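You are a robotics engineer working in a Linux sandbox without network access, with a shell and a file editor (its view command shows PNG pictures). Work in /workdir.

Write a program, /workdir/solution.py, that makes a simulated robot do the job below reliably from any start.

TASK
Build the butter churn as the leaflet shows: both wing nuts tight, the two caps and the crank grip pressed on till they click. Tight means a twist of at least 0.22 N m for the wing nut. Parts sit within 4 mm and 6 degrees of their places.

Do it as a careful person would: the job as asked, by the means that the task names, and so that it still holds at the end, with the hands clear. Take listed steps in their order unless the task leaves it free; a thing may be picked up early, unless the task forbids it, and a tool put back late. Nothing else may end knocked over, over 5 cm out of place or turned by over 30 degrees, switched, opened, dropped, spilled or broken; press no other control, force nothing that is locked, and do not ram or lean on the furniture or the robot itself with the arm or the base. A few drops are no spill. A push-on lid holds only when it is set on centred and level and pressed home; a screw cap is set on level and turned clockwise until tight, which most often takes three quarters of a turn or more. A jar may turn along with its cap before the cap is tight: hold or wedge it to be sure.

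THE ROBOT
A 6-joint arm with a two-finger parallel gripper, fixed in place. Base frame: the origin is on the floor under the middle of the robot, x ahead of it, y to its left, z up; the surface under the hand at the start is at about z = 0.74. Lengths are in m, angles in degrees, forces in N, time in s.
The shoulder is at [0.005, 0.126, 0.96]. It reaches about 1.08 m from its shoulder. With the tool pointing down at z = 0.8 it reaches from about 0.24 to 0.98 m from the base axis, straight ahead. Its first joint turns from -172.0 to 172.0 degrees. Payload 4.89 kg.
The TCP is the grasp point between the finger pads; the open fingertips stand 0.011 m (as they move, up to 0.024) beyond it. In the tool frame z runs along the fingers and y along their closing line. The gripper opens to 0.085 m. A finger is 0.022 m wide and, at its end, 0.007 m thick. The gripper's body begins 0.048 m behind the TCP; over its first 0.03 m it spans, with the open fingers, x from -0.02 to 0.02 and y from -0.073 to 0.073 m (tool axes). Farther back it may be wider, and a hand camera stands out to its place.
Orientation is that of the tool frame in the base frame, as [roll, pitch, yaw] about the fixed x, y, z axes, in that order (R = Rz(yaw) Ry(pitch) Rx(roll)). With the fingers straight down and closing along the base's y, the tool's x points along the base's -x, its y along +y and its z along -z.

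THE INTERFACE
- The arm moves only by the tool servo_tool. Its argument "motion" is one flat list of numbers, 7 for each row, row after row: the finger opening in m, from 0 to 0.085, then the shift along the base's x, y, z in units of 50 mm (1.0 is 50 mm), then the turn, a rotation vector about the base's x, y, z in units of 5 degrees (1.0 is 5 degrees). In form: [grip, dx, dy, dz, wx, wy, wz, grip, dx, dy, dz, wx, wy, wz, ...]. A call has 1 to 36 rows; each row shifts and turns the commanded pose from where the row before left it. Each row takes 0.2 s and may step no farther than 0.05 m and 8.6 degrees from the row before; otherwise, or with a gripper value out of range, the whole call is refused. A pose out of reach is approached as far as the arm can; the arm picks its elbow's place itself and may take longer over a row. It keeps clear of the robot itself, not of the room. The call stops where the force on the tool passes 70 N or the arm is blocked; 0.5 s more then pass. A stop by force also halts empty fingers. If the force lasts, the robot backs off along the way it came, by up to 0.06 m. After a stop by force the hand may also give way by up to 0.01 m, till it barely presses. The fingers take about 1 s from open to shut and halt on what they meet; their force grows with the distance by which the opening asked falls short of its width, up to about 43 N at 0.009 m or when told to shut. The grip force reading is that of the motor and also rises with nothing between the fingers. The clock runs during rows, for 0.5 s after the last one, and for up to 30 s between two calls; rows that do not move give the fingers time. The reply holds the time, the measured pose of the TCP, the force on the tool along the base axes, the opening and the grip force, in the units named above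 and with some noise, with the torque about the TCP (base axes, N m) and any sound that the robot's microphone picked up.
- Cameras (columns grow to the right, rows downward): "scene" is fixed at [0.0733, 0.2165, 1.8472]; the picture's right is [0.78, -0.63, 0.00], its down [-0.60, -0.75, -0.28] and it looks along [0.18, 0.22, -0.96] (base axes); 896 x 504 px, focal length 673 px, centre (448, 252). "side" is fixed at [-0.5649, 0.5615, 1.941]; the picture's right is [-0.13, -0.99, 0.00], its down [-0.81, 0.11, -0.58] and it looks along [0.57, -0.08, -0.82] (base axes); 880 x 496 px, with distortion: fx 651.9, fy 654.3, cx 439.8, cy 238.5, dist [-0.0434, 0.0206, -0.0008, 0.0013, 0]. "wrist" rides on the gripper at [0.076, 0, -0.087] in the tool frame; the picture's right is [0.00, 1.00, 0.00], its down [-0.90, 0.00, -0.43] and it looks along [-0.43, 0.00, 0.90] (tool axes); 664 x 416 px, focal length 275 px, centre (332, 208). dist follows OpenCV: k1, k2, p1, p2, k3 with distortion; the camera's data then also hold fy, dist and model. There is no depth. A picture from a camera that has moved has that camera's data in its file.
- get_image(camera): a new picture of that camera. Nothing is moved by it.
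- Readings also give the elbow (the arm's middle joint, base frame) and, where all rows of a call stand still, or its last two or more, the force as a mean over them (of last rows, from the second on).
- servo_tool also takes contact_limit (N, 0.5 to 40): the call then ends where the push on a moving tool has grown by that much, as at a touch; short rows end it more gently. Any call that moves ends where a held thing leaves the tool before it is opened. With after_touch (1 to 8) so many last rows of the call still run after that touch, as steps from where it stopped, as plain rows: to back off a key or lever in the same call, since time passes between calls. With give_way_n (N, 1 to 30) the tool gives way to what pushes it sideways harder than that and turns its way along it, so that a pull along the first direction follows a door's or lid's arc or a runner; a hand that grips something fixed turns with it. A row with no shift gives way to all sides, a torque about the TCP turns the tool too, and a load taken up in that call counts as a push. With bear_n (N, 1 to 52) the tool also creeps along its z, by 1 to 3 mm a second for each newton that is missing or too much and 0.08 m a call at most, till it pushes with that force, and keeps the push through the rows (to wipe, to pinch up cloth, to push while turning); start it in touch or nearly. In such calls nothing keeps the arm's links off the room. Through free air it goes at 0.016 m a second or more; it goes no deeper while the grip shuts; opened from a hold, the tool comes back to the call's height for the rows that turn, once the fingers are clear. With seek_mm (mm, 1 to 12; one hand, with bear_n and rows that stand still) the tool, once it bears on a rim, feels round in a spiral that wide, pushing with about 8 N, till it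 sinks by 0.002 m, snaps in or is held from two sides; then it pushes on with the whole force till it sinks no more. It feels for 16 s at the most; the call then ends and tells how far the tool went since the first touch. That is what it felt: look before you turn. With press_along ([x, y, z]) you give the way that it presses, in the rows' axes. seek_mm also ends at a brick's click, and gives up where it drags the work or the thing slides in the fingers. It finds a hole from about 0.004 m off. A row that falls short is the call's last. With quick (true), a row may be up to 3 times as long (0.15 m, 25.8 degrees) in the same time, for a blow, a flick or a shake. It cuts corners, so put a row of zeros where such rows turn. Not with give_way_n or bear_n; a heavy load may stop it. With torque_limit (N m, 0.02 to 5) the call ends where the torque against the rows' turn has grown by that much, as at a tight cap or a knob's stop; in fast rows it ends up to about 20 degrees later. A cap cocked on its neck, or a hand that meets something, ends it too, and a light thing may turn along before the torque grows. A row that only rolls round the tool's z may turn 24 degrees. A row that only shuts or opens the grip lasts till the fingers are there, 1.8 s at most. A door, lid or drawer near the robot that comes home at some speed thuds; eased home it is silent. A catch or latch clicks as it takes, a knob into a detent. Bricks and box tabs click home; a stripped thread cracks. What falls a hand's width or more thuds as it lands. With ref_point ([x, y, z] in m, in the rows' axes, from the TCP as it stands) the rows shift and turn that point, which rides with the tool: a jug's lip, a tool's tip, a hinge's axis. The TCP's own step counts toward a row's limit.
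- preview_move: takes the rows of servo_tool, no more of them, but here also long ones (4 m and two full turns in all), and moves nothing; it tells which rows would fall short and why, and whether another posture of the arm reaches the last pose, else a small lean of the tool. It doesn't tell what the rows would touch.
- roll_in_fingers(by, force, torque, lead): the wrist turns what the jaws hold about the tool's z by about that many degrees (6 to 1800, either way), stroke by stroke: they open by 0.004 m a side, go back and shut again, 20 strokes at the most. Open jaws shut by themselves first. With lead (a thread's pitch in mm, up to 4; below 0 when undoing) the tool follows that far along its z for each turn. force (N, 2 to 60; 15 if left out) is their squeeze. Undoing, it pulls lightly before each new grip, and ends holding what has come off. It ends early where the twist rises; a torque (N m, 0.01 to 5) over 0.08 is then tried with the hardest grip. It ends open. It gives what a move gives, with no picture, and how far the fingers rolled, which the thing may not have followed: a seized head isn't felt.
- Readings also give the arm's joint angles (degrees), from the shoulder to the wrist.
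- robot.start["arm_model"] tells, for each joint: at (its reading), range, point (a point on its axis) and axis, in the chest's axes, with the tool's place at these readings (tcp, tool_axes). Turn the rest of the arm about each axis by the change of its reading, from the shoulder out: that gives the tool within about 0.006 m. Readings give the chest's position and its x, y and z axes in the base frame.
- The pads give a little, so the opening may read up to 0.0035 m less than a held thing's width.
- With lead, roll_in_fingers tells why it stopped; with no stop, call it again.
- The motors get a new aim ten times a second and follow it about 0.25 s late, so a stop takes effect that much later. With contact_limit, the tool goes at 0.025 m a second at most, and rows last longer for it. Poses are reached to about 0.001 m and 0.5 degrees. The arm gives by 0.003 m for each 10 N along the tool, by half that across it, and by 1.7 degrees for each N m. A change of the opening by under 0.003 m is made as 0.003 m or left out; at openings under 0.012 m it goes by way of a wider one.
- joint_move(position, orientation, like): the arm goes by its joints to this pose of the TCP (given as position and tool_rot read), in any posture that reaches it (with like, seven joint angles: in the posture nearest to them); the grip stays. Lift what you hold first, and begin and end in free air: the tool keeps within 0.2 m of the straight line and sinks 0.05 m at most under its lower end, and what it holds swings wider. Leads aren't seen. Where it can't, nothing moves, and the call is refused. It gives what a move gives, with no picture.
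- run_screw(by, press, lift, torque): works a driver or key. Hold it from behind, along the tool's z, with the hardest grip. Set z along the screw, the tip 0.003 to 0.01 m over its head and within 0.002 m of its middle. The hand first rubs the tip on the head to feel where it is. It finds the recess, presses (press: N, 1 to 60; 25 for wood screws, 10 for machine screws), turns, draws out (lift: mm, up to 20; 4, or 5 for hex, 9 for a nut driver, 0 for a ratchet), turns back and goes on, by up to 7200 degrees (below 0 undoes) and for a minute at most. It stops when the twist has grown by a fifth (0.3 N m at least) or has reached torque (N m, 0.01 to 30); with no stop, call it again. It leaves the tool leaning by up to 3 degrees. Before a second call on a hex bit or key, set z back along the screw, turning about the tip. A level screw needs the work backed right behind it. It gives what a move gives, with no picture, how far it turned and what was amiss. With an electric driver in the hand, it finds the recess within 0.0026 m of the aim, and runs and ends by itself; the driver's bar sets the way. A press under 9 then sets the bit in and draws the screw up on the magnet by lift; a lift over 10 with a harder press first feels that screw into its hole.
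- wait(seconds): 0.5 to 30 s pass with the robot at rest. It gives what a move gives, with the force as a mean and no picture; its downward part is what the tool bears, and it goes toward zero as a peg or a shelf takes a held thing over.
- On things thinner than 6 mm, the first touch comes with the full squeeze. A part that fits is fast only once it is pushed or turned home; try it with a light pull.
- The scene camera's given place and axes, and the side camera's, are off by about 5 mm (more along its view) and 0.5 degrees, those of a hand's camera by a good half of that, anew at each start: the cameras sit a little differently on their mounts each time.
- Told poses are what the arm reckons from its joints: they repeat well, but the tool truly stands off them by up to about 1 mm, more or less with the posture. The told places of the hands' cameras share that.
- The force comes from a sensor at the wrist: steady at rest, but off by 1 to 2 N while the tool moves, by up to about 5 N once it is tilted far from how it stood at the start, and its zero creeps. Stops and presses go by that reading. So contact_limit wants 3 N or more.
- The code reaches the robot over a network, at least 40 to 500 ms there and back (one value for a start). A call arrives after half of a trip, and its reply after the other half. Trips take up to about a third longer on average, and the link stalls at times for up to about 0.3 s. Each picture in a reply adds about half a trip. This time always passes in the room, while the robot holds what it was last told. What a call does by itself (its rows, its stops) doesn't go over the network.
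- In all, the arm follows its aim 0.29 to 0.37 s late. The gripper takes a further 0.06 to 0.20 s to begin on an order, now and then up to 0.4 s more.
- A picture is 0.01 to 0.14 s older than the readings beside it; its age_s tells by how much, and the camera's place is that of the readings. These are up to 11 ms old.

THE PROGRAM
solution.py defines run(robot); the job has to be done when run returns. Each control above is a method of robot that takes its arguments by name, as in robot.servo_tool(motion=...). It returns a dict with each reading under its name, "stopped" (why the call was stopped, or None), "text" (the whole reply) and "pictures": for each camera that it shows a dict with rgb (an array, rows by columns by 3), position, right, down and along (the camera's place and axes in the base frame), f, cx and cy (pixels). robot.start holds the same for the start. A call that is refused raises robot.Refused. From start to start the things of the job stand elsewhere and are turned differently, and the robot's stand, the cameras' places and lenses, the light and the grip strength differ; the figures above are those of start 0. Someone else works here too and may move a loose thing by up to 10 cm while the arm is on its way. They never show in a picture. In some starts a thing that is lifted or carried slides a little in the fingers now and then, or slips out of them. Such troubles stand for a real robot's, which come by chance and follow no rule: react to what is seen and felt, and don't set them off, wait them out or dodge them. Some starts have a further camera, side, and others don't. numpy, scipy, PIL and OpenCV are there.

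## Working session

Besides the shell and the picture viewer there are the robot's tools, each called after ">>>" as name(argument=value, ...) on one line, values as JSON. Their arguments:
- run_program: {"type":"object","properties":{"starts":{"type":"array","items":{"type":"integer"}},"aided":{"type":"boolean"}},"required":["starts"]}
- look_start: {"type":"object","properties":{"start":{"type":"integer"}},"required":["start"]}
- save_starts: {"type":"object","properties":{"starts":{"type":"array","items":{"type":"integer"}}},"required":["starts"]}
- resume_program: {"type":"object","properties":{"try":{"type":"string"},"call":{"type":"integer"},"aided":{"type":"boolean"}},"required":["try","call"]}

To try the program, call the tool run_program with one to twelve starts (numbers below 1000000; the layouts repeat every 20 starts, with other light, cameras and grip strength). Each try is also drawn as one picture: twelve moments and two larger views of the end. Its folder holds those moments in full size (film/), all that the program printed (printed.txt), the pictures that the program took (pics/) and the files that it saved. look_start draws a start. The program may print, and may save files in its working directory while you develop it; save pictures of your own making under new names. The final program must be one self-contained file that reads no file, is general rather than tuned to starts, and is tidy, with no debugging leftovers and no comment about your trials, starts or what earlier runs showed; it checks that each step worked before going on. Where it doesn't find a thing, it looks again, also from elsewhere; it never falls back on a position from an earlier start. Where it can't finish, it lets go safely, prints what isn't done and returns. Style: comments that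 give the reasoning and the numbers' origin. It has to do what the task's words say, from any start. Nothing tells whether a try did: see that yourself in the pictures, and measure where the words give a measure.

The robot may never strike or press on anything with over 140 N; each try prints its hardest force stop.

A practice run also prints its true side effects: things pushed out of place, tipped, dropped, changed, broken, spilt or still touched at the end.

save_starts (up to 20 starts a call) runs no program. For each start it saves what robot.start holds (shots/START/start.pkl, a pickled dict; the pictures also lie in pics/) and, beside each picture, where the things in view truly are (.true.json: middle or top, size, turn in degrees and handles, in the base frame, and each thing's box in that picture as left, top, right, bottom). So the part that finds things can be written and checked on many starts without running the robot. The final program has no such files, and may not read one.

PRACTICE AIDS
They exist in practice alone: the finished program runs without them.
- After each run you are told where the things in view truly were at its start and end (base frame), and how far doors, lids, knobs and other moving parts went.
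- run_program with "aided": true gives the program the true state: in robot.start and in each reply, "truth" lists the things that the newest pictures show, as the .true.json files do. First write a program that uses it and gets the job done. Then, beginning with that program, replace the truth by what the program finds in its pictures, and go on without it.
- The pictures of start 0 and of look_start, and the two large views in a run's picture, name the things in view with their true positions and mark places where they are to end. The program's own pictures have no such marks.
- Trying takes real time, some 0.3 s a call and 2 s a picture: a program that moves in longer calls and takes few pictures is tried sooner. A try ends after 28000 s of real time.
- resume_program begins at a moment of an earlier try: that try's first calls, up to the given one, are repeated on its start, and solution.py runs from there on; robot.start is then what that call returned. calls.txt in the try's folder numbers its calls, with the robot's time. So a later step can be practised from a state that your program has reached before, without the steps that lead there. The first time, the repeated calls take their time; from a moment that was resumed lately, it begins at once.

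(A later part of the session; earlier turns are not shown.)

View /workdir/dev/m_scene0.png

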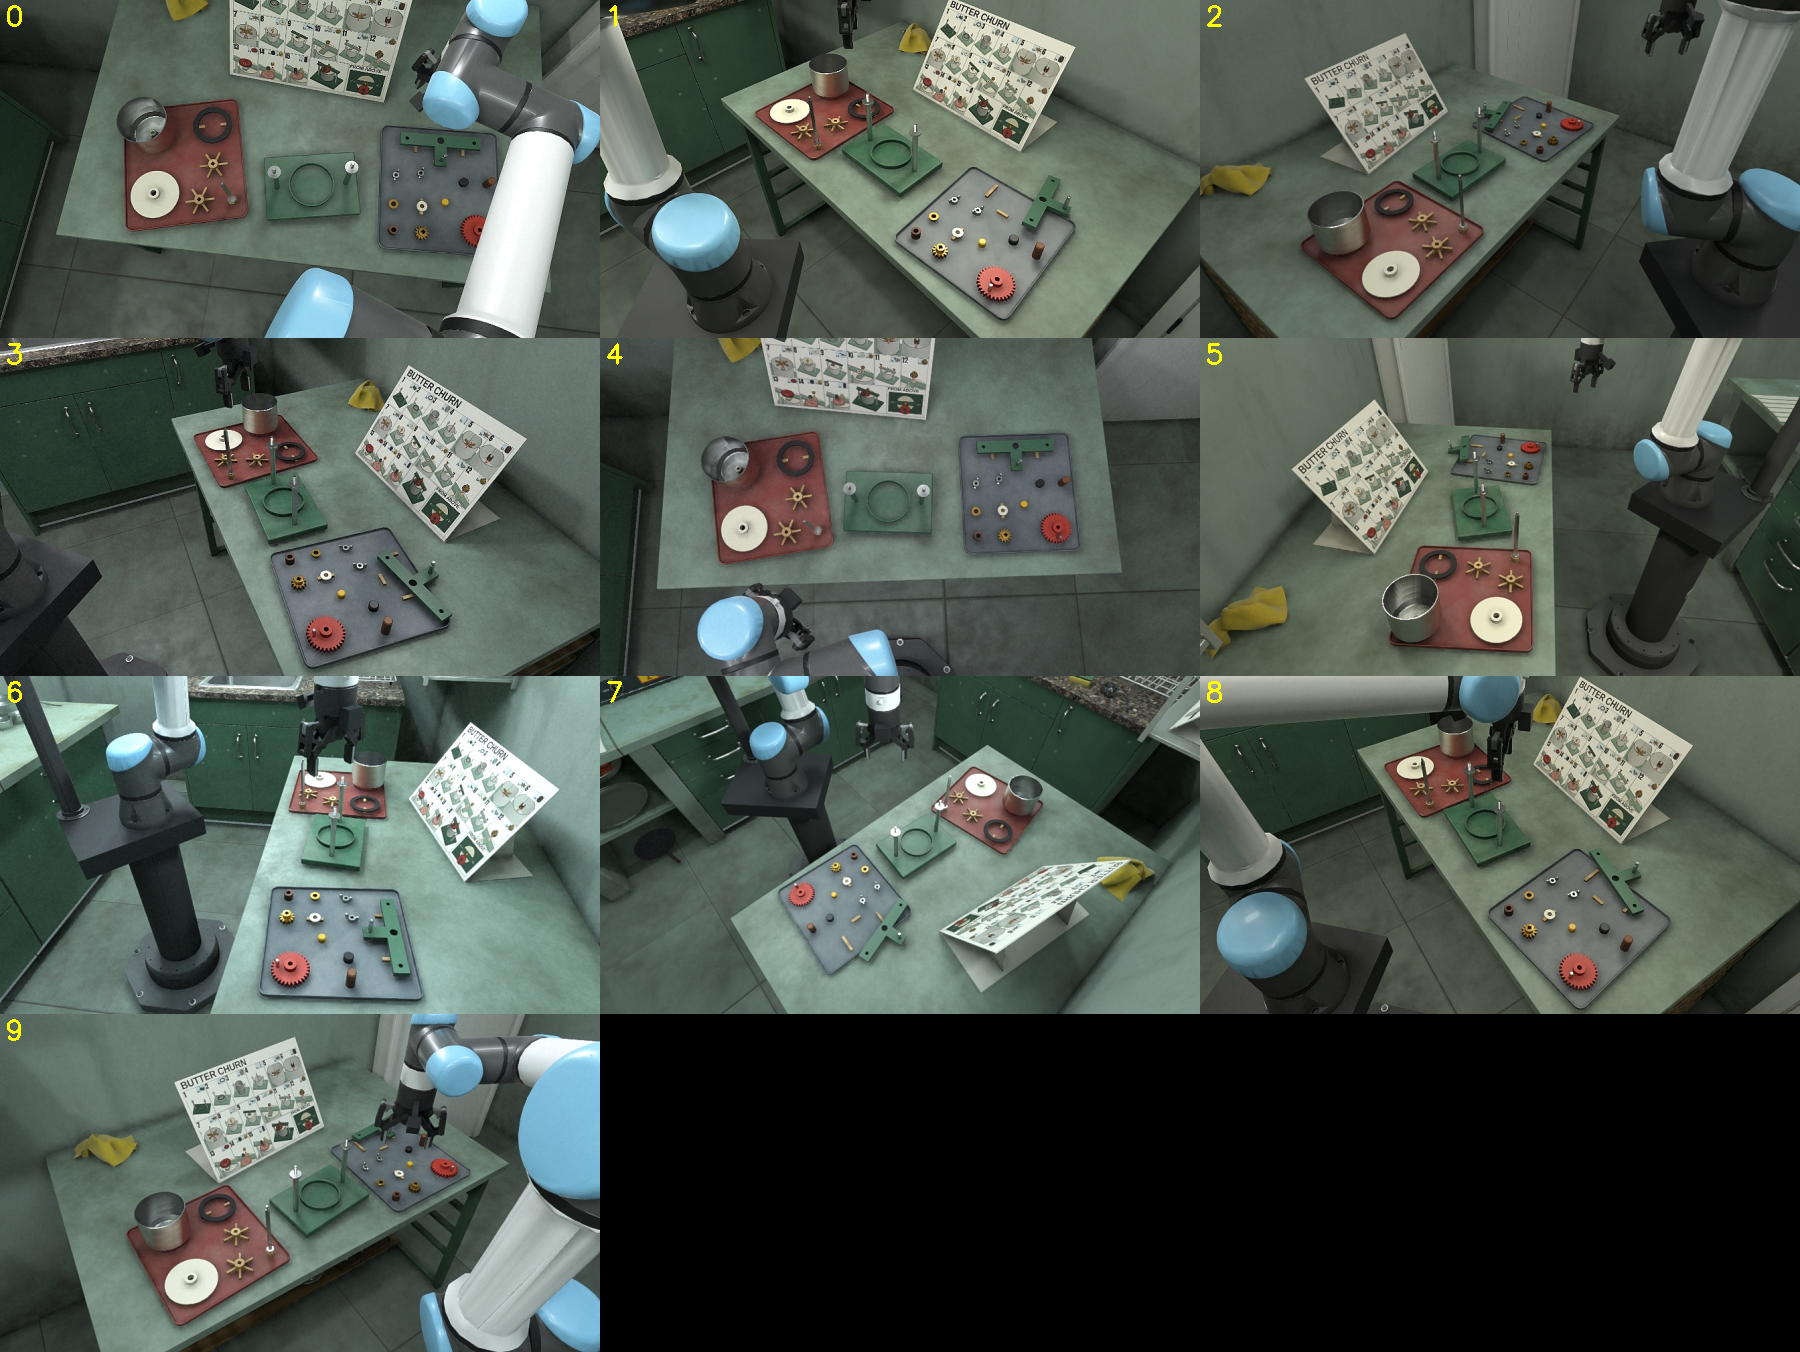

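View /workdir/dev/m_scene1.png

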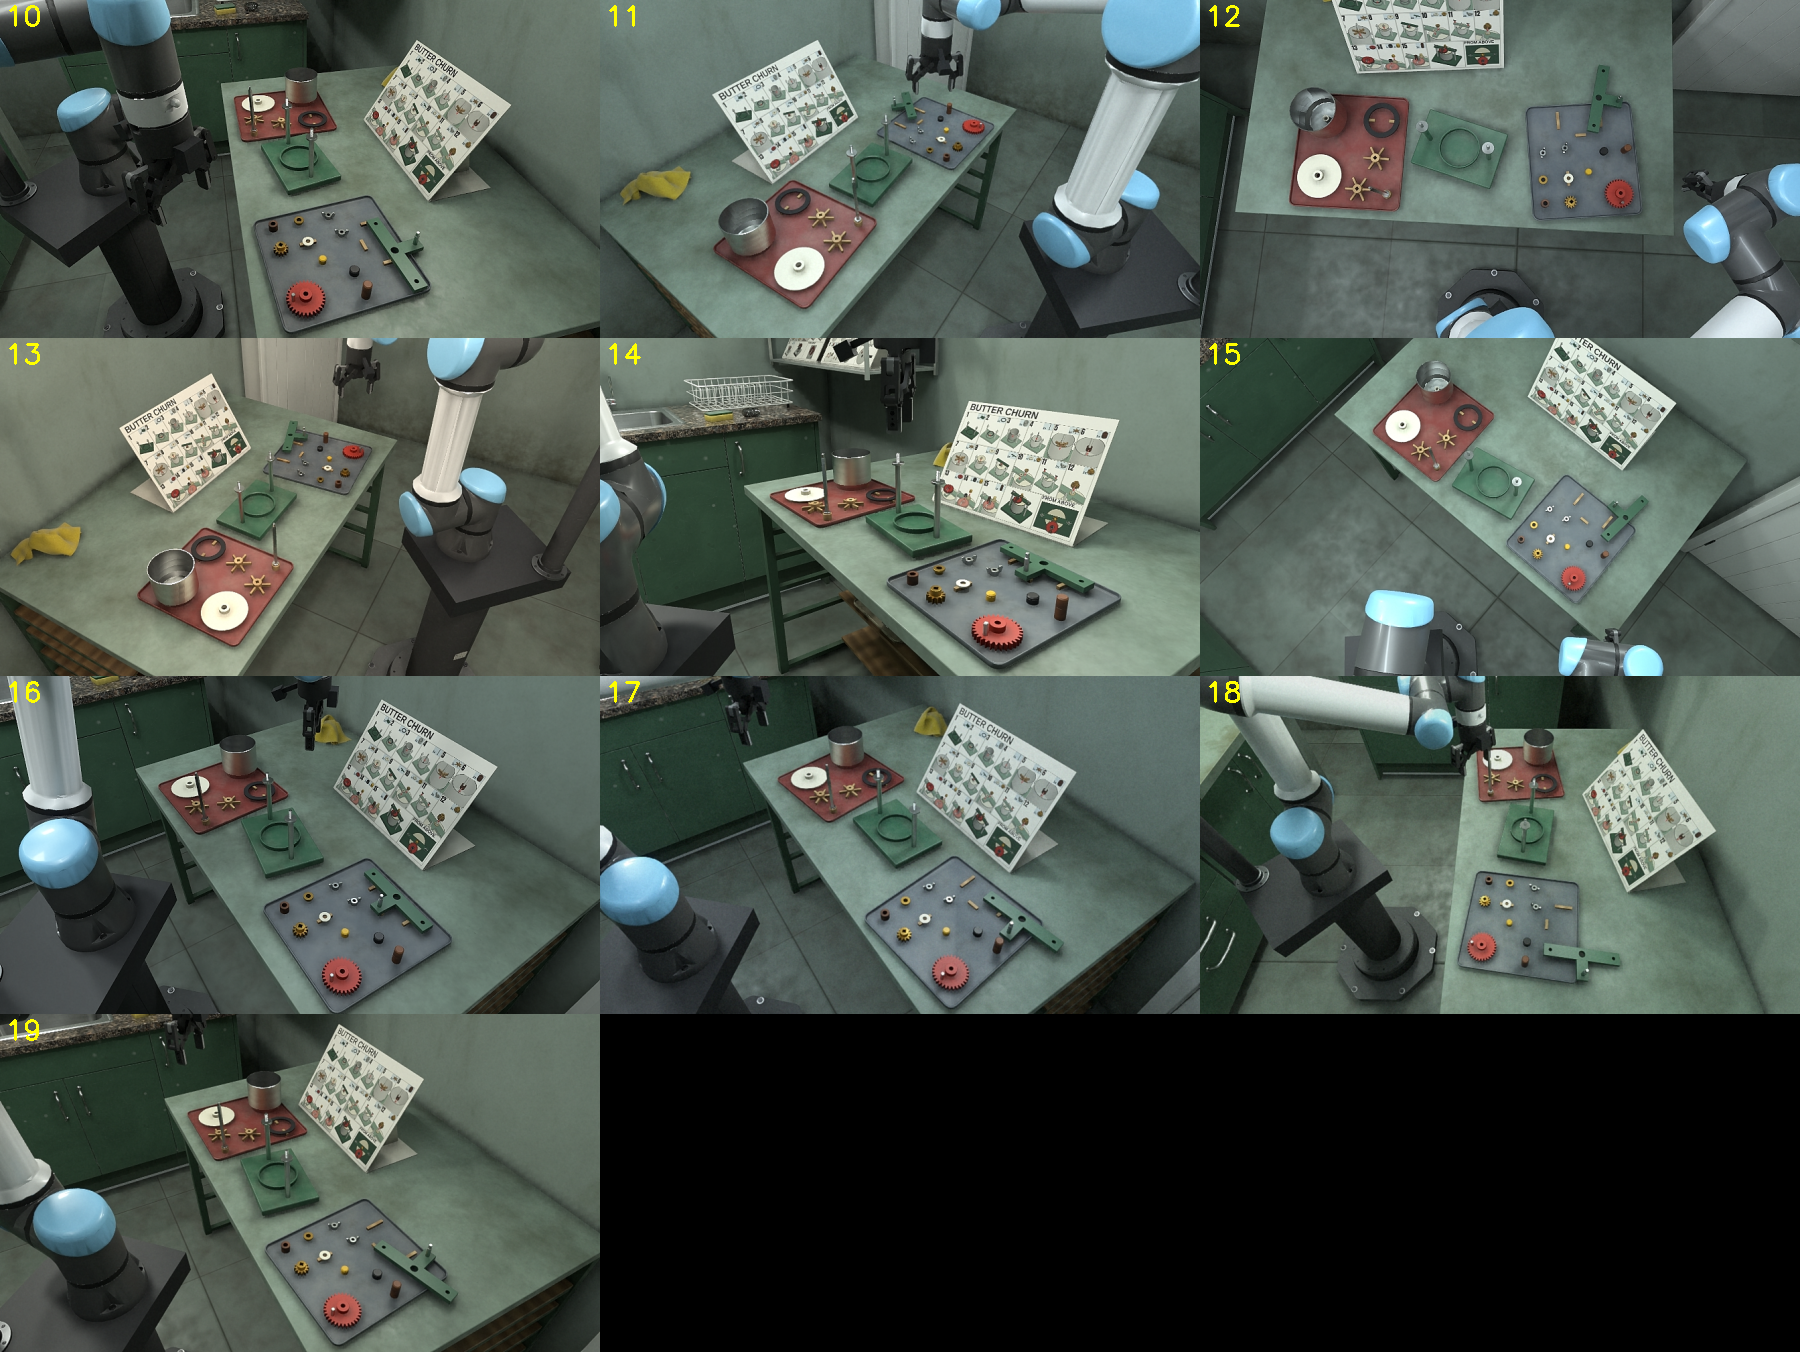

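```bash
cd /workdir; cat > dev/tab.py <<'E'
import json,glob,numpy as np
def truth(s):
    out=[]
    for f in sorted(glob.glob(f'shots/{s}/pics/*.true.json')):
        for t in json.load(open(f))['things']:
            if not any(o['name']==t['name'] and o['centre']==t['centre'] for o in out): out.append(t)
    return out
if __name__=='__main__':
  names={}
  for s in range(20):
    T=truth(s)
    st=[t for t in T if t['name']=='churn stand'][0]
    for t in T: names.setdefault(t['name'],[]).append((s,t,st))
  for n,l in names.items():
    print(n,len(l),set(tuple(t['size']) for s,t,st in l),set(tuple(t['foot_top_z']) for s,t,st in l), set(t['tilt'] for s,t,st in l), set(k for s,t,st in l for k in t))
  for s in range(20):
    T=truth(s)
    g=lambda n:[t for t in T if t['name']==n]
    o=f'{s:2d} '
    for n in ['churn stand','churn pot','splash lid','crank wheel','churn bridge']:
        t=g(n)[0]; o+=f"{n[6:10]} {t['centre'][0]:.3f} {t['centre'][1]:.3f} {t['yaw']:.0f} r{np.hypot(*t['centre'][:2]):.2f}| "
    print(o)
  for ref,ns in [('churn pot',['rubber seat','square shaft','wooden dasher','splash lid']),('small gear',['wooden spacer','flanged bush','thrust washer','crank wheel','wing nut','shaft cap','churn bridge'])]:
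   for s in range(0,20,3):
    T=truth(s); r=[t for t in T if t['name']==ref][0]; a=np.radians(r['yaw']); R=np.array([[np.cos(a),np.sin(a)],[-np.sin(a),np.cos(a)]])
    print(s,[(t['name'][-5:],*np.round(R@(np.array(t['centre'][:2])-r['centre'][:2])*1000).astype(int).tolist(),t['yaw']-r['yaw']) for t in T if t['name'] in ns])
E
python3 dev/tab.py
```

```text
churn stand 20 {(0.23, 0.16, 0.18)} {(0.74, 0.92)} {0} {'yaw', 'name', 'tilt', 'box', 'foot_top_z', 'centre', 'size'}
rubber seat 20 {(0.101, 0.101, 0.005)} {(0.752, 0.757)} {0} {'yaw', 'name', 'tilt', 'box', 'foot_top_z', 'centre', 'size'}
churn pot 20 {(0.117, 0.117, 0.105)} {(0.744, 0.849)} {0} {'yaw', 'name', 'tilt', 'box', 'foot_top_z', 'centre', 'size'}
square shaft 20 {(0.018, 0.018, 0.173)} {(0.744, 0.917)} {0} {'yaw', 'name', 'tilt', 'box', 'foot_top_z', 'centre', 'size'}
wooden dasher 40 {(0.072, 0.065, 0.02)} {(0.744, 0.764)} {0} {'yaw', 'name', 'tilt', 'box', 'foot_top_z', 'centre', 'size'}
wooden spacer 20 {(0.023, 0.023, 0.02)} {(0.744, 0.764)} {0} {'yaw', 'name', 'tilt', 'box', 'foot_top_z', 'centre', 'size'}
splash lid 20 {(0.121, 0.121, 0.021)} {(0.744, 0.765)} {0} {'yaw', 'name', 'tilt', 'box', 'foot_top_z', 'centre', 'size'}
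churn bridge 20 {(0.204, 0.082, 0.05)} {(0.752, 0.802), (0.739, 0.813), (0.74, 0.812), (0.74, 0.813), (0.735, 0.812), (0.735, 0.813), (0.739, 0.814)} {0, 6, 7, 8, 12} {'yaw', 'name', 'tilt', 'box', 'foot_top_z', 'centre', 'size'}
flanged bush 20 {(0.024, 0.024, 0.012)} {(0.744, 0.756)} {0} {'yaw', 'name', 'tilt', 'box', 'foot_top_z', 'centre', 'size'}
small gear 20 {(0.034, 0.034, 0.024)} {(0.744, 0.767)} {0} {'yaw', 'name', 'tilt', 'box', 'foot_top_z', 'centre', 'size'}
thrust washer 20 {(0.027, 0.027, 0.004)} {(0.752, 0.756)} {0} {'yaw', 'name', 'tilt', 'box', 'foot_top_z', 'centre', 'size'}
crank wheel 20 {(0.079, 0.079, 0.034)} {(0.744, 0.778)} {0} {'yaw', 'name', 'tilt', 'box', 'foot_top_z', 'centre', 'size'}
wing nut 40 {(0.034, 0.018, 0.018)} {(0.744, 0.762)} {0} {'yaw', 'name', 'tilt', 'box', 'foot_top_z', 'centre', 'size'}
shaft cap 20 {(0.018, 0.018, 0.015)} {(0.744, 0.759)} {0} {'yaw', 'name', 'tilt', 'box', 'foot_top_z', 'centre', 'size'}
 0 stan 0.273 0.418 -34 r0.50| pot 0.042 0.778 -31 r0.78|  lid -0.044 0.642 -31 r0.64| whee 0.519 0.080 -43 r0.53| brid 0.587 0.285 -43 r0.65| 
 1 stan 0.343 0.440 -44 r0.56| pot 0.133 0.757 -42 r0.77|  lid 0.023 0.641 -42 r0.64| whee 0.577 0.070 -40 r0.58| brid 0.740 0.284 59 r0.79| 
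 2 stan 0.550 0.506 -48 r0.75| pot 0.315 0.792 -45 r0.85|  lid 0.200 0.681 -45 r0.71| whee 0.749 0.105 -51 r0.76| brid 0.849 0.371 152 r0.93| 
 3 stan 0.474 0.486 -49 r0.68| pot 0.254 0.824 136 r0.86|  lid 0.171 0.713 -43 r0.73| whee 0.695 0.164 -52 r0.71| brid 0.855 0.362 142 r0.93| 
 4 stan 0.457 0.466 -49 r0.65| pot 0.249 0.818 -37 r0.86|  lid 0.150 0.693 -37 r0.71| whee 0.703 0.101 -45 r0.71| brid 0.779 0.303 -45 r0.84| 
 5 stan 0.439 0.519 -29 r0.68| pot 0.215 0.866 -43 r0.89|  lid 0.106 0.721 -42 r0.73| whee 0.628 0.127 -52 r0.64| brid 0.800 0.362 144 r0.88| 
 6 stan 0.448 0.403 -49 r0.60| pot 0.258 0.728 -9 r0.77|  lid 0.129 0.610 -45 r0.62| whee 0.714 0.042 -39 r0.72| brid 0.769 0.251 -39 r0.81| 
 7 stan 0.263 0.489 -50 r0.56| pot 0.062 0.860 -36 r0.86|  lid -0.034 0.732 -36 r0.73| whee 0.470 0.139 -48 r0.49| brid 0.577 0.429 150 r0.72| 
 8 stan 0.278 0.528 -50 r0.60| pot 0.095 0.878 180 r0.88|  lid -0.012 0.752 -45 r0.75| whee 0.566 0.161 -38 r0.59| brid 0.657 0.428 122 r0.78| 
 9 stan 0.445 0.439 -38 r0.63| pot 0.237 0.789 -56 r0.82|  lid 0.125 0.678 -41 r0.69| whee 0.654 0.100 -45 r0.66| brid 0.791 0.292 -39 r0.84| 
10 stan 0.407 0.358 -35 r0.54| pot 0.209 0.686 -45 r0.72|  lid 0.094 0.575 -45 r0.58| whee 0.655 -0.010 -40 r0.66| brid 0.781 0.210 142 r0.81| 
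11 stan 0.457 0.490 -41 r0.67| pot 0.256 0.823 -40 r0.86|  lid 0.150 0.703 -40 r0.72| whee 0.638 0.106 -47 r0.65| brid 0.807 0.338 177 r0.87| 
12 stan 0.350 0.504 -60 r0.61| pot 0.130 0.814 -45 r0.82|  lid 0.015 0.703 -45 r0.70| whee 0.593 0.121 -38 r0.61| brid 0.752 0.334 36 r0.82| 
13 stan 0.414 0.512 -45 r0.66| pot 0.158 0.790 47 r0.81|  lid 0.059 0.681 -45 r0.68| whee 0.621 0.103 -40 r0.63| brid 0.769 0.277 -24 r0.82| 
14 stan 0.374 0.592 -49 r0.70| pot 0.125 0.901 -40 r0.91|  lid 0.019 0.780 -40 r0.78| whee 0.561 0.225 -44 r0.60| brid 0.635 0.428 -44 r0.77| 
15 stan 0.356 0.588 -35 r0.69| pot 0.183 0.947 85 r0.96|  lid 0.059 0.820 -43 r0.82| whee 0.585 0.253 -45 r0.64| brid 0.760 0.454 -141 r0.89| 
16 stan 0.363 0.368 -57 r0.52| pot 0.147 0.692 -15 r0.71|  lid 0.019 0.563 -42 r0.56| whee 0.576 0.002 -47 r0.58| brid 0.660 0.202 -47 r0.69| 
17 stan 0.425 0.490 -44 r0.65| pot 0.183 0.821 -36 r0.84|  lid 0.086 0.694 -36 r0.70| whee 0.626 0.083 -38 r0.63| brid 0.762 0.222 -35 r0.79| 
18 stan 0.338 0.557 -56 r0.65| pot 0.099 0.873 -40 r0.88|  lid -0.006 0.752 -40 r0.75| whee 0.519 0.183 -53 r0.55| brid 0.741 0.337 39 r0.81| 
19 stan 0.259 0.468 -53 r0.53| pot 0.083 0.837 82 r0.84|  lid -0.047 0.716 -45 r0.72| whee 0.523 0.121 -40 r0.54| brid 0.667 0.284 151 r0.72| 
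0 [(' seat', 152, 4, 0.0), ('shaft', 186, -201, 0.0), ('asher', 106, -190, 0.0), ('asher', 147, -104, 0.0), ('h lid', -4, -161, 0.0)]
3 [(' seat', -171, -29, -179.0), ('shaft', -208, 176, -179.0), ('asher', -127, 166, -179.0), ('asher', -167, 79, -179.0), ('h lid', -17, 138, -179.0)]
6 [(' seat', 114, -94, -36.0), ('shaft', 21, -280, -36.0), ('asher', -37, -226, -36.0), ('asher', 47, -179, -36.0), ('h lid', -109, -137, -36.0)]
9 [(' seat', 136, 44, 15.0), ('shaft', 223, -145, 15.0), ('asher', 143, -156, 15.0), ('asher', 159, -60, 15.0), ('h lid', 29, -155, 15.0)]
12 [(' seat', 152, 5, 0.0), ('shaft', 187, -199, 0.0), ('asher', 107, -190, 0.0), ('asher', 146, -103, 0.0), ('h lid', -3, -160, 0.0)]
15 [(' seat', -105, -112, -128.0), ('shaft', -287, -12, -128.0), ('asher', -230, 44, -128.0), ('asher', -186, -40, -128.0), ('h lid', -137, 112, -128.0)]
18 [(' seat', 152, 4, 0.0), ('shaft', 187, -199, 0.0), ('asher', 107, -190, 0.0), ('asher', 146, -103, 0.0), ('h lid', -3, -160, 0.0)]
0 [('pacer', -70, 0, 0.0), ('ridge', 45, 211, 0.0), (' bush', -70, 65, 0.0), ('asher', -1, 65, 0.0), ('wheel', 135, 15, 0.0), ('g nut', -65, 140, 70.0), ('g nut', -3, 150, 70.0), ('t cap', 57, 80, 0.0)]
3 [('pacer', -70, 0, 0.0), ('ridge', 78, 263, 194.0), (' bush', -69, 66, 0.0), ('asher', 0, 66, 0.0), ('wheel', 136, 15, 0.0), ('g nut', -64, 140, 70.0), ('g nut', -2, 150, 70.0), ('t cap', 57, 80, 0.0)]
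6 [('pacer', -70, 1, 0.0), ('ridge', 46, 211, 0.0), (' bush', -70, 66, 0.0), ('asher', 0, 65, 0.0), ('wheel', 135, 14, 0.0), ('g nut', -64, 141, 70.0), ('g nut', -2, 150, 70.0), ('t cap', 57, 80, 0.0)]
9 [('pacer', -69, 0, 0.0), ('ridge', 96, 247, 6.0), (' bush', -69, 65, 0.0), ('asher', 0, 65, 0.0), ('wheel', 135, 15, 0.0), ('g nut', -64, 141, 70.0), ('g nut', -3, 150, 70.0), ('t cap', 57, 80, 0.0)]
12 [('pacer', -70, 0, 0.0), ('ridge', 129, 280, 74.0), (' bush', -70, 65, 0.0), ('asher', 0, 65, 0.0), ('wheel', 135, 14, 0.0), ('g nut', -64, 140, 70.0), ('g nut', -2, 150, 70.0), ('t cap', 57, 79, 0.0)]
15 [('pacer', -70, 1, 0.0), ('ridge', 117, 279, -96.0), (' bush', -69, 65, 0.0), ('asher', 0, 65, 0.0), ('wheel', 135, 13, 0.0), ('g nut', -64, 140, 70.0), ('g nut', -2, 149, 70.0), ('t cap', 58, 79, 0.0)]
18 [('pacer', -71, -1, 0.0), ('ridge', 145, 285, 92.0), (' bush', -70, 64, 0.0), ('asher', -1, 65, 0.0), ('wheel', 134, 15, 0.0), ('g nut', -66, 140, 70.0), ('g nut', -5, 150, 70.0), ('t cap', 57, 80, 0.0)]
```

```bash
cd /workdir; cat > dev/base.py <<'E'
import numpy as np, cv2, pickle, time
from scipy.spatial.transform import Rotation as Rot
CAM_P=np.array([0.076,0,-0.087])
def Rof(r): return Rot.from_euler('xyz',r['tool_rot'],degrees=True).as_matrix()
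def down(yaw,pitch=0.):
    """fingers down, camera looks toward azimuth yaw; pitch>0 swings the fingers toward yaw"""
    return (Rot.from_euler('z',yaw,degrees=True)*Rot.from_euler('y',-pitch,degrees=True)).as_matrix()@np.diag([-1.,1,-1])
class Arm:
    def __init__(s,robot):
        s.r=robot; s.last=robot.start; s.grip=min(0.085,robot.start['gripper_width'])
    @property
    def p(s): return np.array(s.last['position'])
    @property
    def R(s): return Rof(s.last)
    def call(s,name,**k):
        s.last=getattr(s.r,name)(**k); return s.last
    def go(s,p,R=None,grip=None,step=0.045,**k):
        if grip is not None: s.grip=grip
        d=np.array(p)-s.p; w=np.zeros(3) if R is None else Rot.from_matrix(R@s.R.T).as_rotvec(degrees=True)
        n=int(max(1,np.ceil(np.linalg.norm(d)/step),np.ceil(np.linalg.norm(w)/8)))
        row=[s.grip,*(d/n/0.05),*(w/n/5)]
        while n>0:
            m=min(n,36); n-=m
            s.call('servo_tool',motion=[float(x) for x in row*m],**k)
        return s.last
    def pic(s,cam='wrist'):
        return s.r.get_image(camera=cam)['pictures'][cam]
def ray(c,u,v): return np.array(c['along'])+np.array(c['right'])*(u-c['cx'])/c['f']+np.array(c['down'])*(v-c['cy'])/c['f']
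def hit(c,u,v,z):
    d=ray(c,u,v); return c['position']+d*(z-c['position'][2])/d[2]
E
cat > dev/e0.py <<'E'
import sys; sys.path.insert(0,'dev')
from base import *
d=pickle.load(open('shots/0/start.pkl','rb'))
c=d['pictures']['scene']; s=d['pictures']['side']
print(hit(c,343,110,0.745),hit(c,572,151,0.745), hit(s,287,240,.745), hit(s,415,150,.745))
for z in [0.95,1.0,1.03,1.05]: print(hit(s,214,126,z),hit(s,362,26,z))
E
python3 dev/e0.py
```

```text
[0.29750283 0.80202917 0.745     ] [0.56861113 0.48017335 0.745     ] [0.3146601  0.79130399 0.745     ] [0.5491847 0.4767918 0.745    ]
[0.48252819 0.90644342 0.95      ] [0.77931272 0.57417807 0.95      ]
[0.42968116 0.88903962 1.        ] [0.71149169 0.57353841 1.        ]
[0.39797294 0.87859734 1.03      ] [0.67079908 0.57315461 1.03      ]
[0.37683413 0.87163581 1.05      ] [0.64367067 0.57289874 1.05      ]
```

```bash
cd /workdir; cat dev/base.py > solution.py; cat >> solution.py <<'E'
def run(robot):
    a=Arm(robot); pics={}
    def cam_to(target,R,d):
        al=R@np.array([-0.4287,0,0.9034]); return np.array(target)-al*d-R@CAM_P
    def snap(n):
        pics[n]=(a.pic(),{k:v for k,v in a.last.items() if k not in('pictures','truth')})
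    A=np.array([0.305,0.797,0.745]); B=np.array([0.56,0.478,0.745]); U=np.array([0.18*0.78,0.18*0.625,0.24])
    R=down(38.7,28)
    r=a.go(cam_to((A+B)/2+U*.5,R,0.26),R); print(r['text'], r.keys(), list(r['pictures'])); snap('leaf')
    for j,v in enumerate([0.72,0.48,0.25]):
        for i,u in enumerate([0.17,0.5,0.83] if j%2==0 else [0.83,0.5,0.17]):
            a.go(cam_to(A+(B-A)*u+U*v,R,0.16),R); snap(f'leaf{j}{i}'); print(a.last['position'],a.last['stopped'])
    a.go(a.p+[0,0,0.2],down(45))
    for n,t,z in [('A',(0.1,0.66,0.75),0.36),('S',(0.273,0.418,0.8),0.30),('B',(0.49,0.22,0.75),0.33)]:
        R=down(45,-10); a.go(cam_to(t,R,z)+[0,0,0.0],R); snap(n)
    pickle.dump(pics,open('pics.pkl','wb'))
    print([ (t['name'],t['centre'],t['size']) for t in a.last.get('truth',[])] if isinstance(a.last.get('truth'),list) else a.last.get('truth'))
E
```

```text
(no output)
```

>>> run_program(starts=[0], aided=true)

```text
start 0: the program ran to its end; ended at 26 s after 27 calls; force stops 0; side effects: none; picture: runs/002_start0/film.png
truly, at the start (base frame, m): churn stand middle [0.273, 0.418, 0.83], turned -34.0 degrees; rubber seat middle [0.174, 0.703, 0.754], turned -31.0 degrees; churn pot middle [0.042, 0.778, 0.796], turned -31.0 degrees; square shaft middle [0.098, 0.51, 0.83], turned -31.0 degrees; wooden dasher middle [0.035, 0.56, 0.754], turned -31.0 degrees; wooden dasher middle [0.114, 0.613, 0.754], turned -31.0 degrees; wooden spacer middle [0.359, 0.209, 0.754], turned -43.0 degrees; splash lid middle [-0.044, 0.642, 0.754], turned -31.0 degrees; churn bridge middle [0.587, 0.285, 0.777], turned -43.0 degrees; flanged bush middle [0.403, 0.256, 0.75], turned -43.0 degrees; small gear middle [0.41, 0.161, 0.756], turned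 -43.0 degrees; thrust washer middle [0.454, 0.209, 0.754], turned -43.0 degrees; crank wheel middle [0.519, 0.08, 0.761], turned -43.0 degrees; wing nut middle [0.458, 0.308, 0.753], turned 27.0 degrees; wing nut middle [0.51, 0.273, 0.753], turned 27.0 degrees; shaft cap middle [0.506, 0.181, 0.751], turned -43.0 degrees
truly, at the end (base frame, m): churn stand middle [0.273, 0.418, 0.83], turned -34.0 degrees; rubber seat middle [0.174, 0.703, 0.754], turned -31.0 degrees; churn pot middle [0.042, 0.778, 0.796], turned -31.0 degrees; square shaft middle [0.098, 0.51, 0.83], turned -31.0 degrees; wooden dasher middle [0.035, 0.56, 0.754], turned -31.0 degrees; wooden dasher middle [0.114, 0.613, 0.754], turned -31.0 degrees; wooden spacer middle [0.359, 0.209, 0.754], turned -43.0 degrees; splash lid middle [-0.044, 0.642, 0.754], turned -31.0 degrees; churn bridge middle [0.587, 0.285, 0.777], turned -43.0 degrees; flanged bush middle [0.403, 0.256, 0.75], turned -43.0 degrees; small gear middle [0.41, 0.161, 0.756], turned -43.0 degrees; thrust washer middle [0.454, 0.209, 0.754], turned -43.0 degrees; crank wheel middle [0.519, 0.08, 0.761], turned -43.0 degrees; wing nut middle [0.458, 0.308, 0.753], turned 27.0 degrees; wing nut middle [0.51, 0.273, 0.753], turned 27.0 degrees; shaft cap middle [0.506, 0.181, 0.751], turned -43.0 degrees
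clock: 2.2
position: [0.4233, 0.6309, 0.9796]
tool_rot: [180.0, 27.9, -141.2]
ft_force: [1.2, 0.2, 1.7]
ft_torque: [-0.04, 0.21, 0.0]
gripper_width: 0.0851
gripper_force: 0.1
joint angles: [51.4, 25.3, 0.0, 94.9, 147.5, 95.9, 11.2]
elbow: [0.1678, 0.146, 1.344]
joints allow a turn about the tool's z of: [160.0, -180.0]
chest position: [-0.0, -0.0001, 0.9599]
chest axes: [[1.0, 0.0001, 0.0], [-0.0001, 1.0, 0.0], [0.0, 0.0, 1.0]] dict_keys(['stopped', 'text', 'clock', 'position', 'tool_rot', 'ft_force', 'ft_torque', 'gripper_width', 'gripper_force', 'joint angles', 'elbow', "joints allow a turn about the tool's z of", 'chest position', 'chest axes', 'truth', 'pictures']) []
[0.4339, 0.8111, 0.9724] None
[0.5177, 0.7057, 0.9714] None
[0.6015, 0.6001, 0.9724] None
[0.5682, 0.5735, 0.9148] None
[0.4838, 0.6793, 0.9136] None
[0.3996, 0.784, 0.9145] None
[0.3674, 0.7577, 0.8596] None
[0.4522, 0.6521, 0.8597] None
[0.5357, 0.5479, 0.8588] None
[('churn stand', [0.273, 0.418, 0.83], [0.23, 0.16, 0.18]), ('rubber seat', [0.174, 0.703, 0.754], [0.101, 0.101, 0.005]), ('churn pot', [0.042, 0.778, 0.796], [0.117, 0.117, 0.105]), ('square shaft', [0.098, 0.51, 0.83], [0.018, 0.018, 0.173]), ('wooden dasher', [0.035, 0.56, 0.754], [0.072, 0.065, 0.02]), ('wooden dasher', [0.114, 0.613, 0.754], [0.072, 0.065, 0.02]), ('wooden spacer', [0.359, 0.209, 0.754], [0.023, 0.023, 0.02]), ('splash lid', [-0.044, 0.642, 0.754], [0.121, 0.121, 0.021]), ('churn bridge', [0.587, 0.285, 0.777], [0.204, 0.082, 0.05]), ('flanged bush', [0.403, 0.256, 0.75], [0.024, 0.024, 0.012]), ('small gear', [0.41, 0.161, 0.756], [0.034, 0.034, 0.024]), ('thrust washer', [0.454, 0.209, 0.754], [0.027, 0.027, 0.004]), ('crank wheel', [0.519, 0.08, 0.761], [0.079, 0.079, 0.034]), ('wing nut', [0.458, 0.308, 0.753], [0.034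, 0.018, 0.018]), ('wing nut', [0.51, 0.273, 0.753], [0.034, 0.018, 0.018]), ('shaft cap', [0.506, 0.181, 0.751], [0.018, 0.018, 0.015])]
```

```bash
cd /workdir; ls runs/002_start0 runs/002_start0/pics | head -60; cat runs/002_start0/calls.txt | head; python3 - <<'E'
import pickle,cv2,numpy as np
P=pickle.load(open('runs/002_start0/pics.pkl','rb'))
cv2.imwrite('dev/v.png',np.vstack([np.hstack([P[f'leaf{j}{i}'][0]['rgb'] for i in (range(3) if j!=1 else [2,1,0])]) for j in range(3)])[...,::-1])
E
```

```text
runs/002_start0:
calls.txt
film
film.png
pics
pics.pkl
printed.txt
solution.py

runs/002_start0/pics:
000_scene.json
000_scene.png
000_side.json
000_side.png
000_wrist.json
000_wrist.png
002_wrist.json
002_wrist.png
004_wrist.json
004_wrist.png
007_wrist.json
007_wrist.png
009_wrist.json
009_wrist.png
011_wrist.json
011_wrist.png
013_wrist.json
013_wrist.png
016_wrist.json
016_wrist.png
018_wrist.json
018_wrist.png
020_wrist.json
020_wrist.png
022_wrist.json
022_wrist.png
026_wrist.json
026_wrist.png
029_wrist.json
029_wrist.png
031_wrist.json
031_wrist.png
1 2.2 s servo_tool
2 2.3 s get_image
3 4.0 s servo_tool
4 4.1 s get_image
5 5.3 s servo_tool
6 5.4 s get_image
7 6.7 s servo_tool
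8 6.8 s get_image
9 7.9 s servo_tool
10 7.9 s get_image
```

View /workdir/dev/v.png

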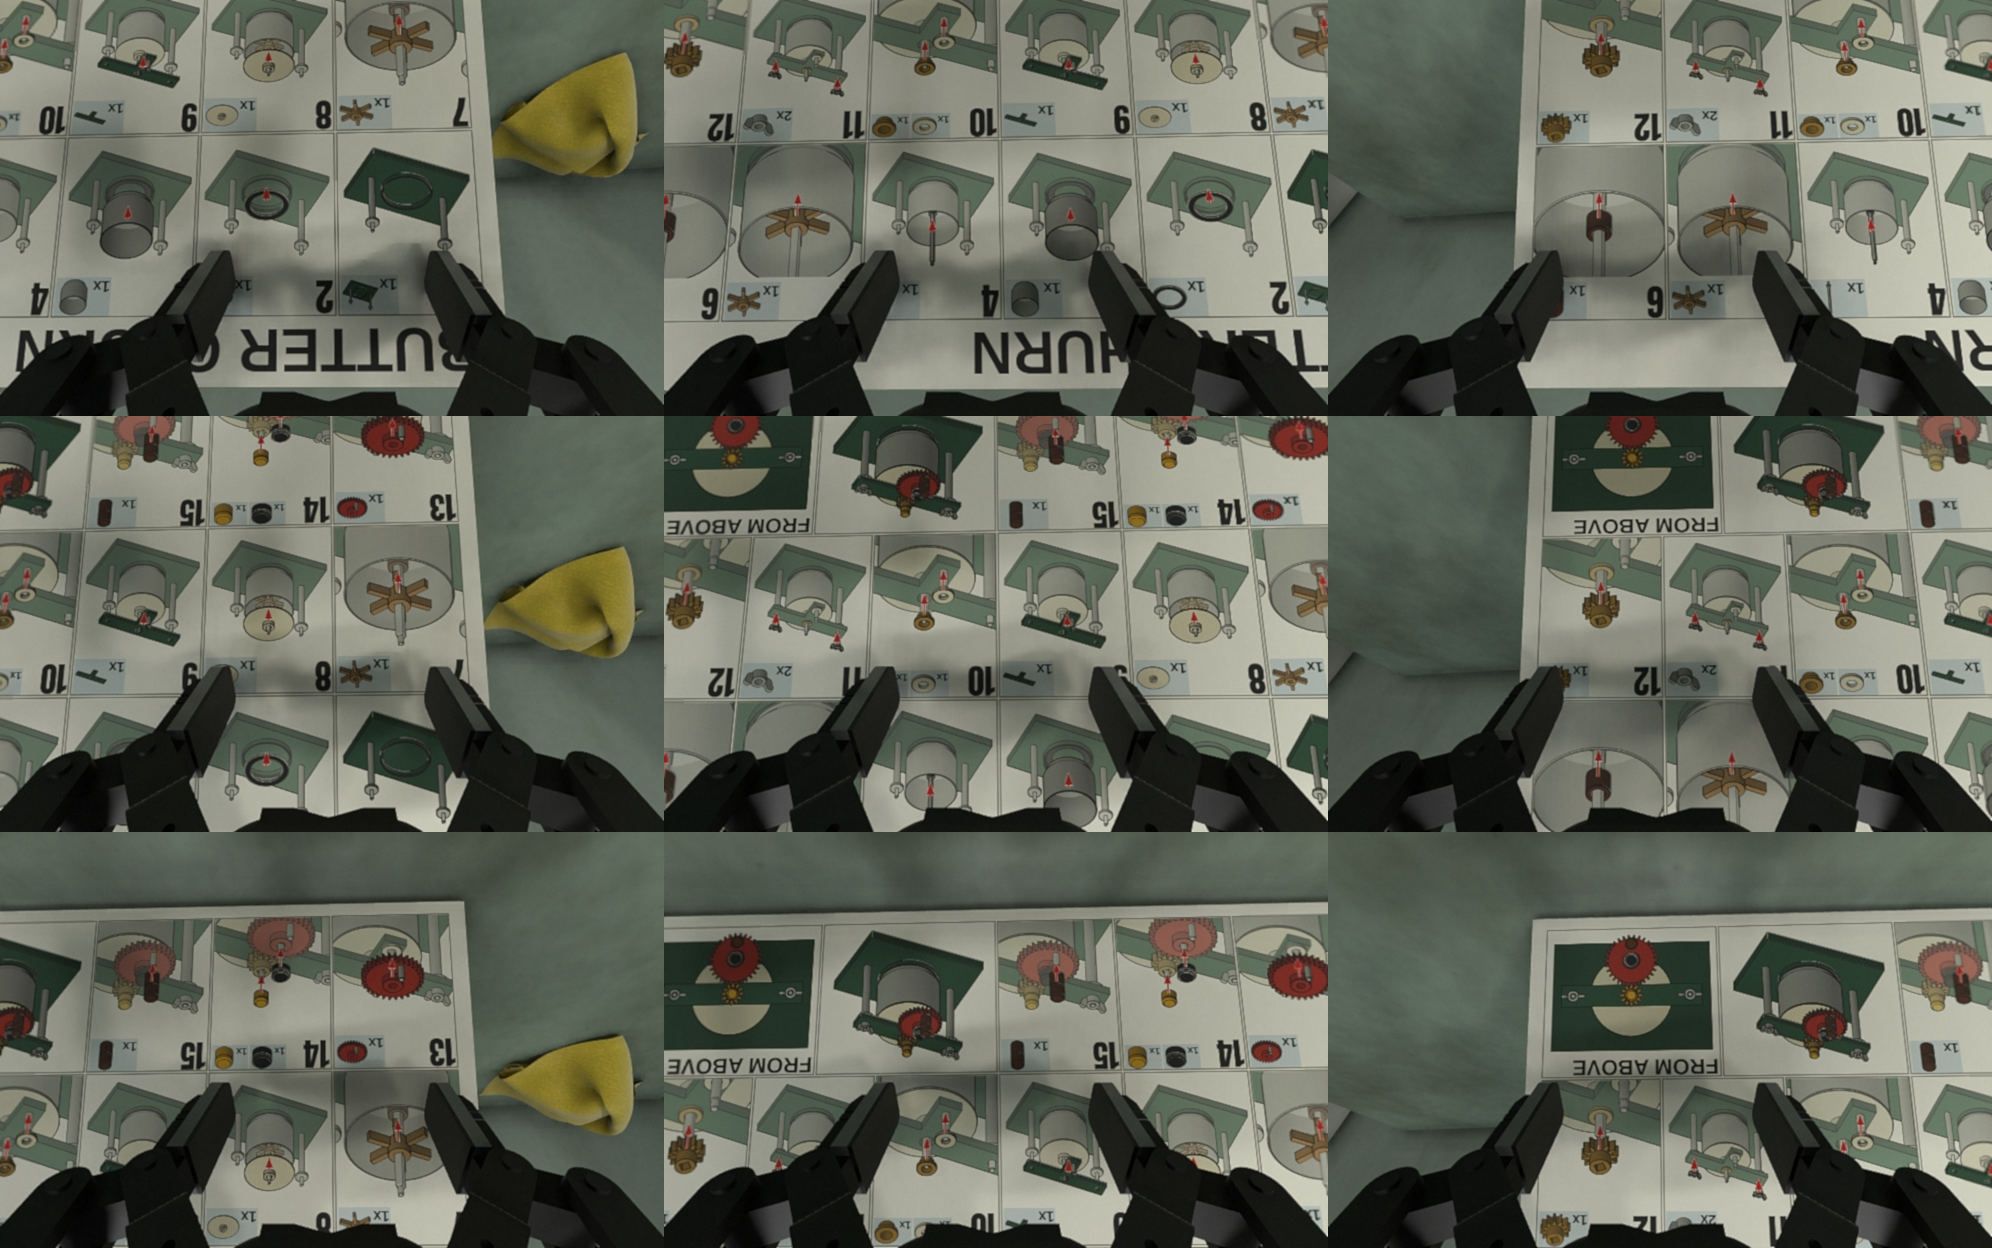

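```bash
cd /workdir; python3 - <<'E'
import pickle,cv2,numpy as np
P=pickle.load(open('runs/002_start0/pics.pkl','rb'))
def crop(n,x0,y0,x1,y1,s=2.6):
    im=P[n][0]['rgb'][y0:y1,x0:x1][::-1,::-1]
    im=np.clip(im.astype(float)*1.35,0,255).astype(np.uint8)
    return cv2.resize(im,None,fx=s,fy=s,interpolation=cv2.INTER_CUBIC)
rows=[np.hstack([crop('leaf00',60,135,480,295),crop('leaf02',205,135,525+15,295)]),
np.hstack([crop('leaf10',60,110,480,280),crop('leaf12',205,110,540,280)]),
np.hstack([crop('leaf20',80,75,470,245),crop('leaf22',205,75,570,245)])]
w=min(r.shape[1] for r in rows)
cv2.imwrite('dev/v.png',np.vstack([r[:,:w] for r in rows])[...,::-1])
cv2.imwrite('dev/v2.png',np.hstack([P[n][0]['rgb'] for n in 'ASB'])[...,::-1])
E
```

```text
(no output)
```

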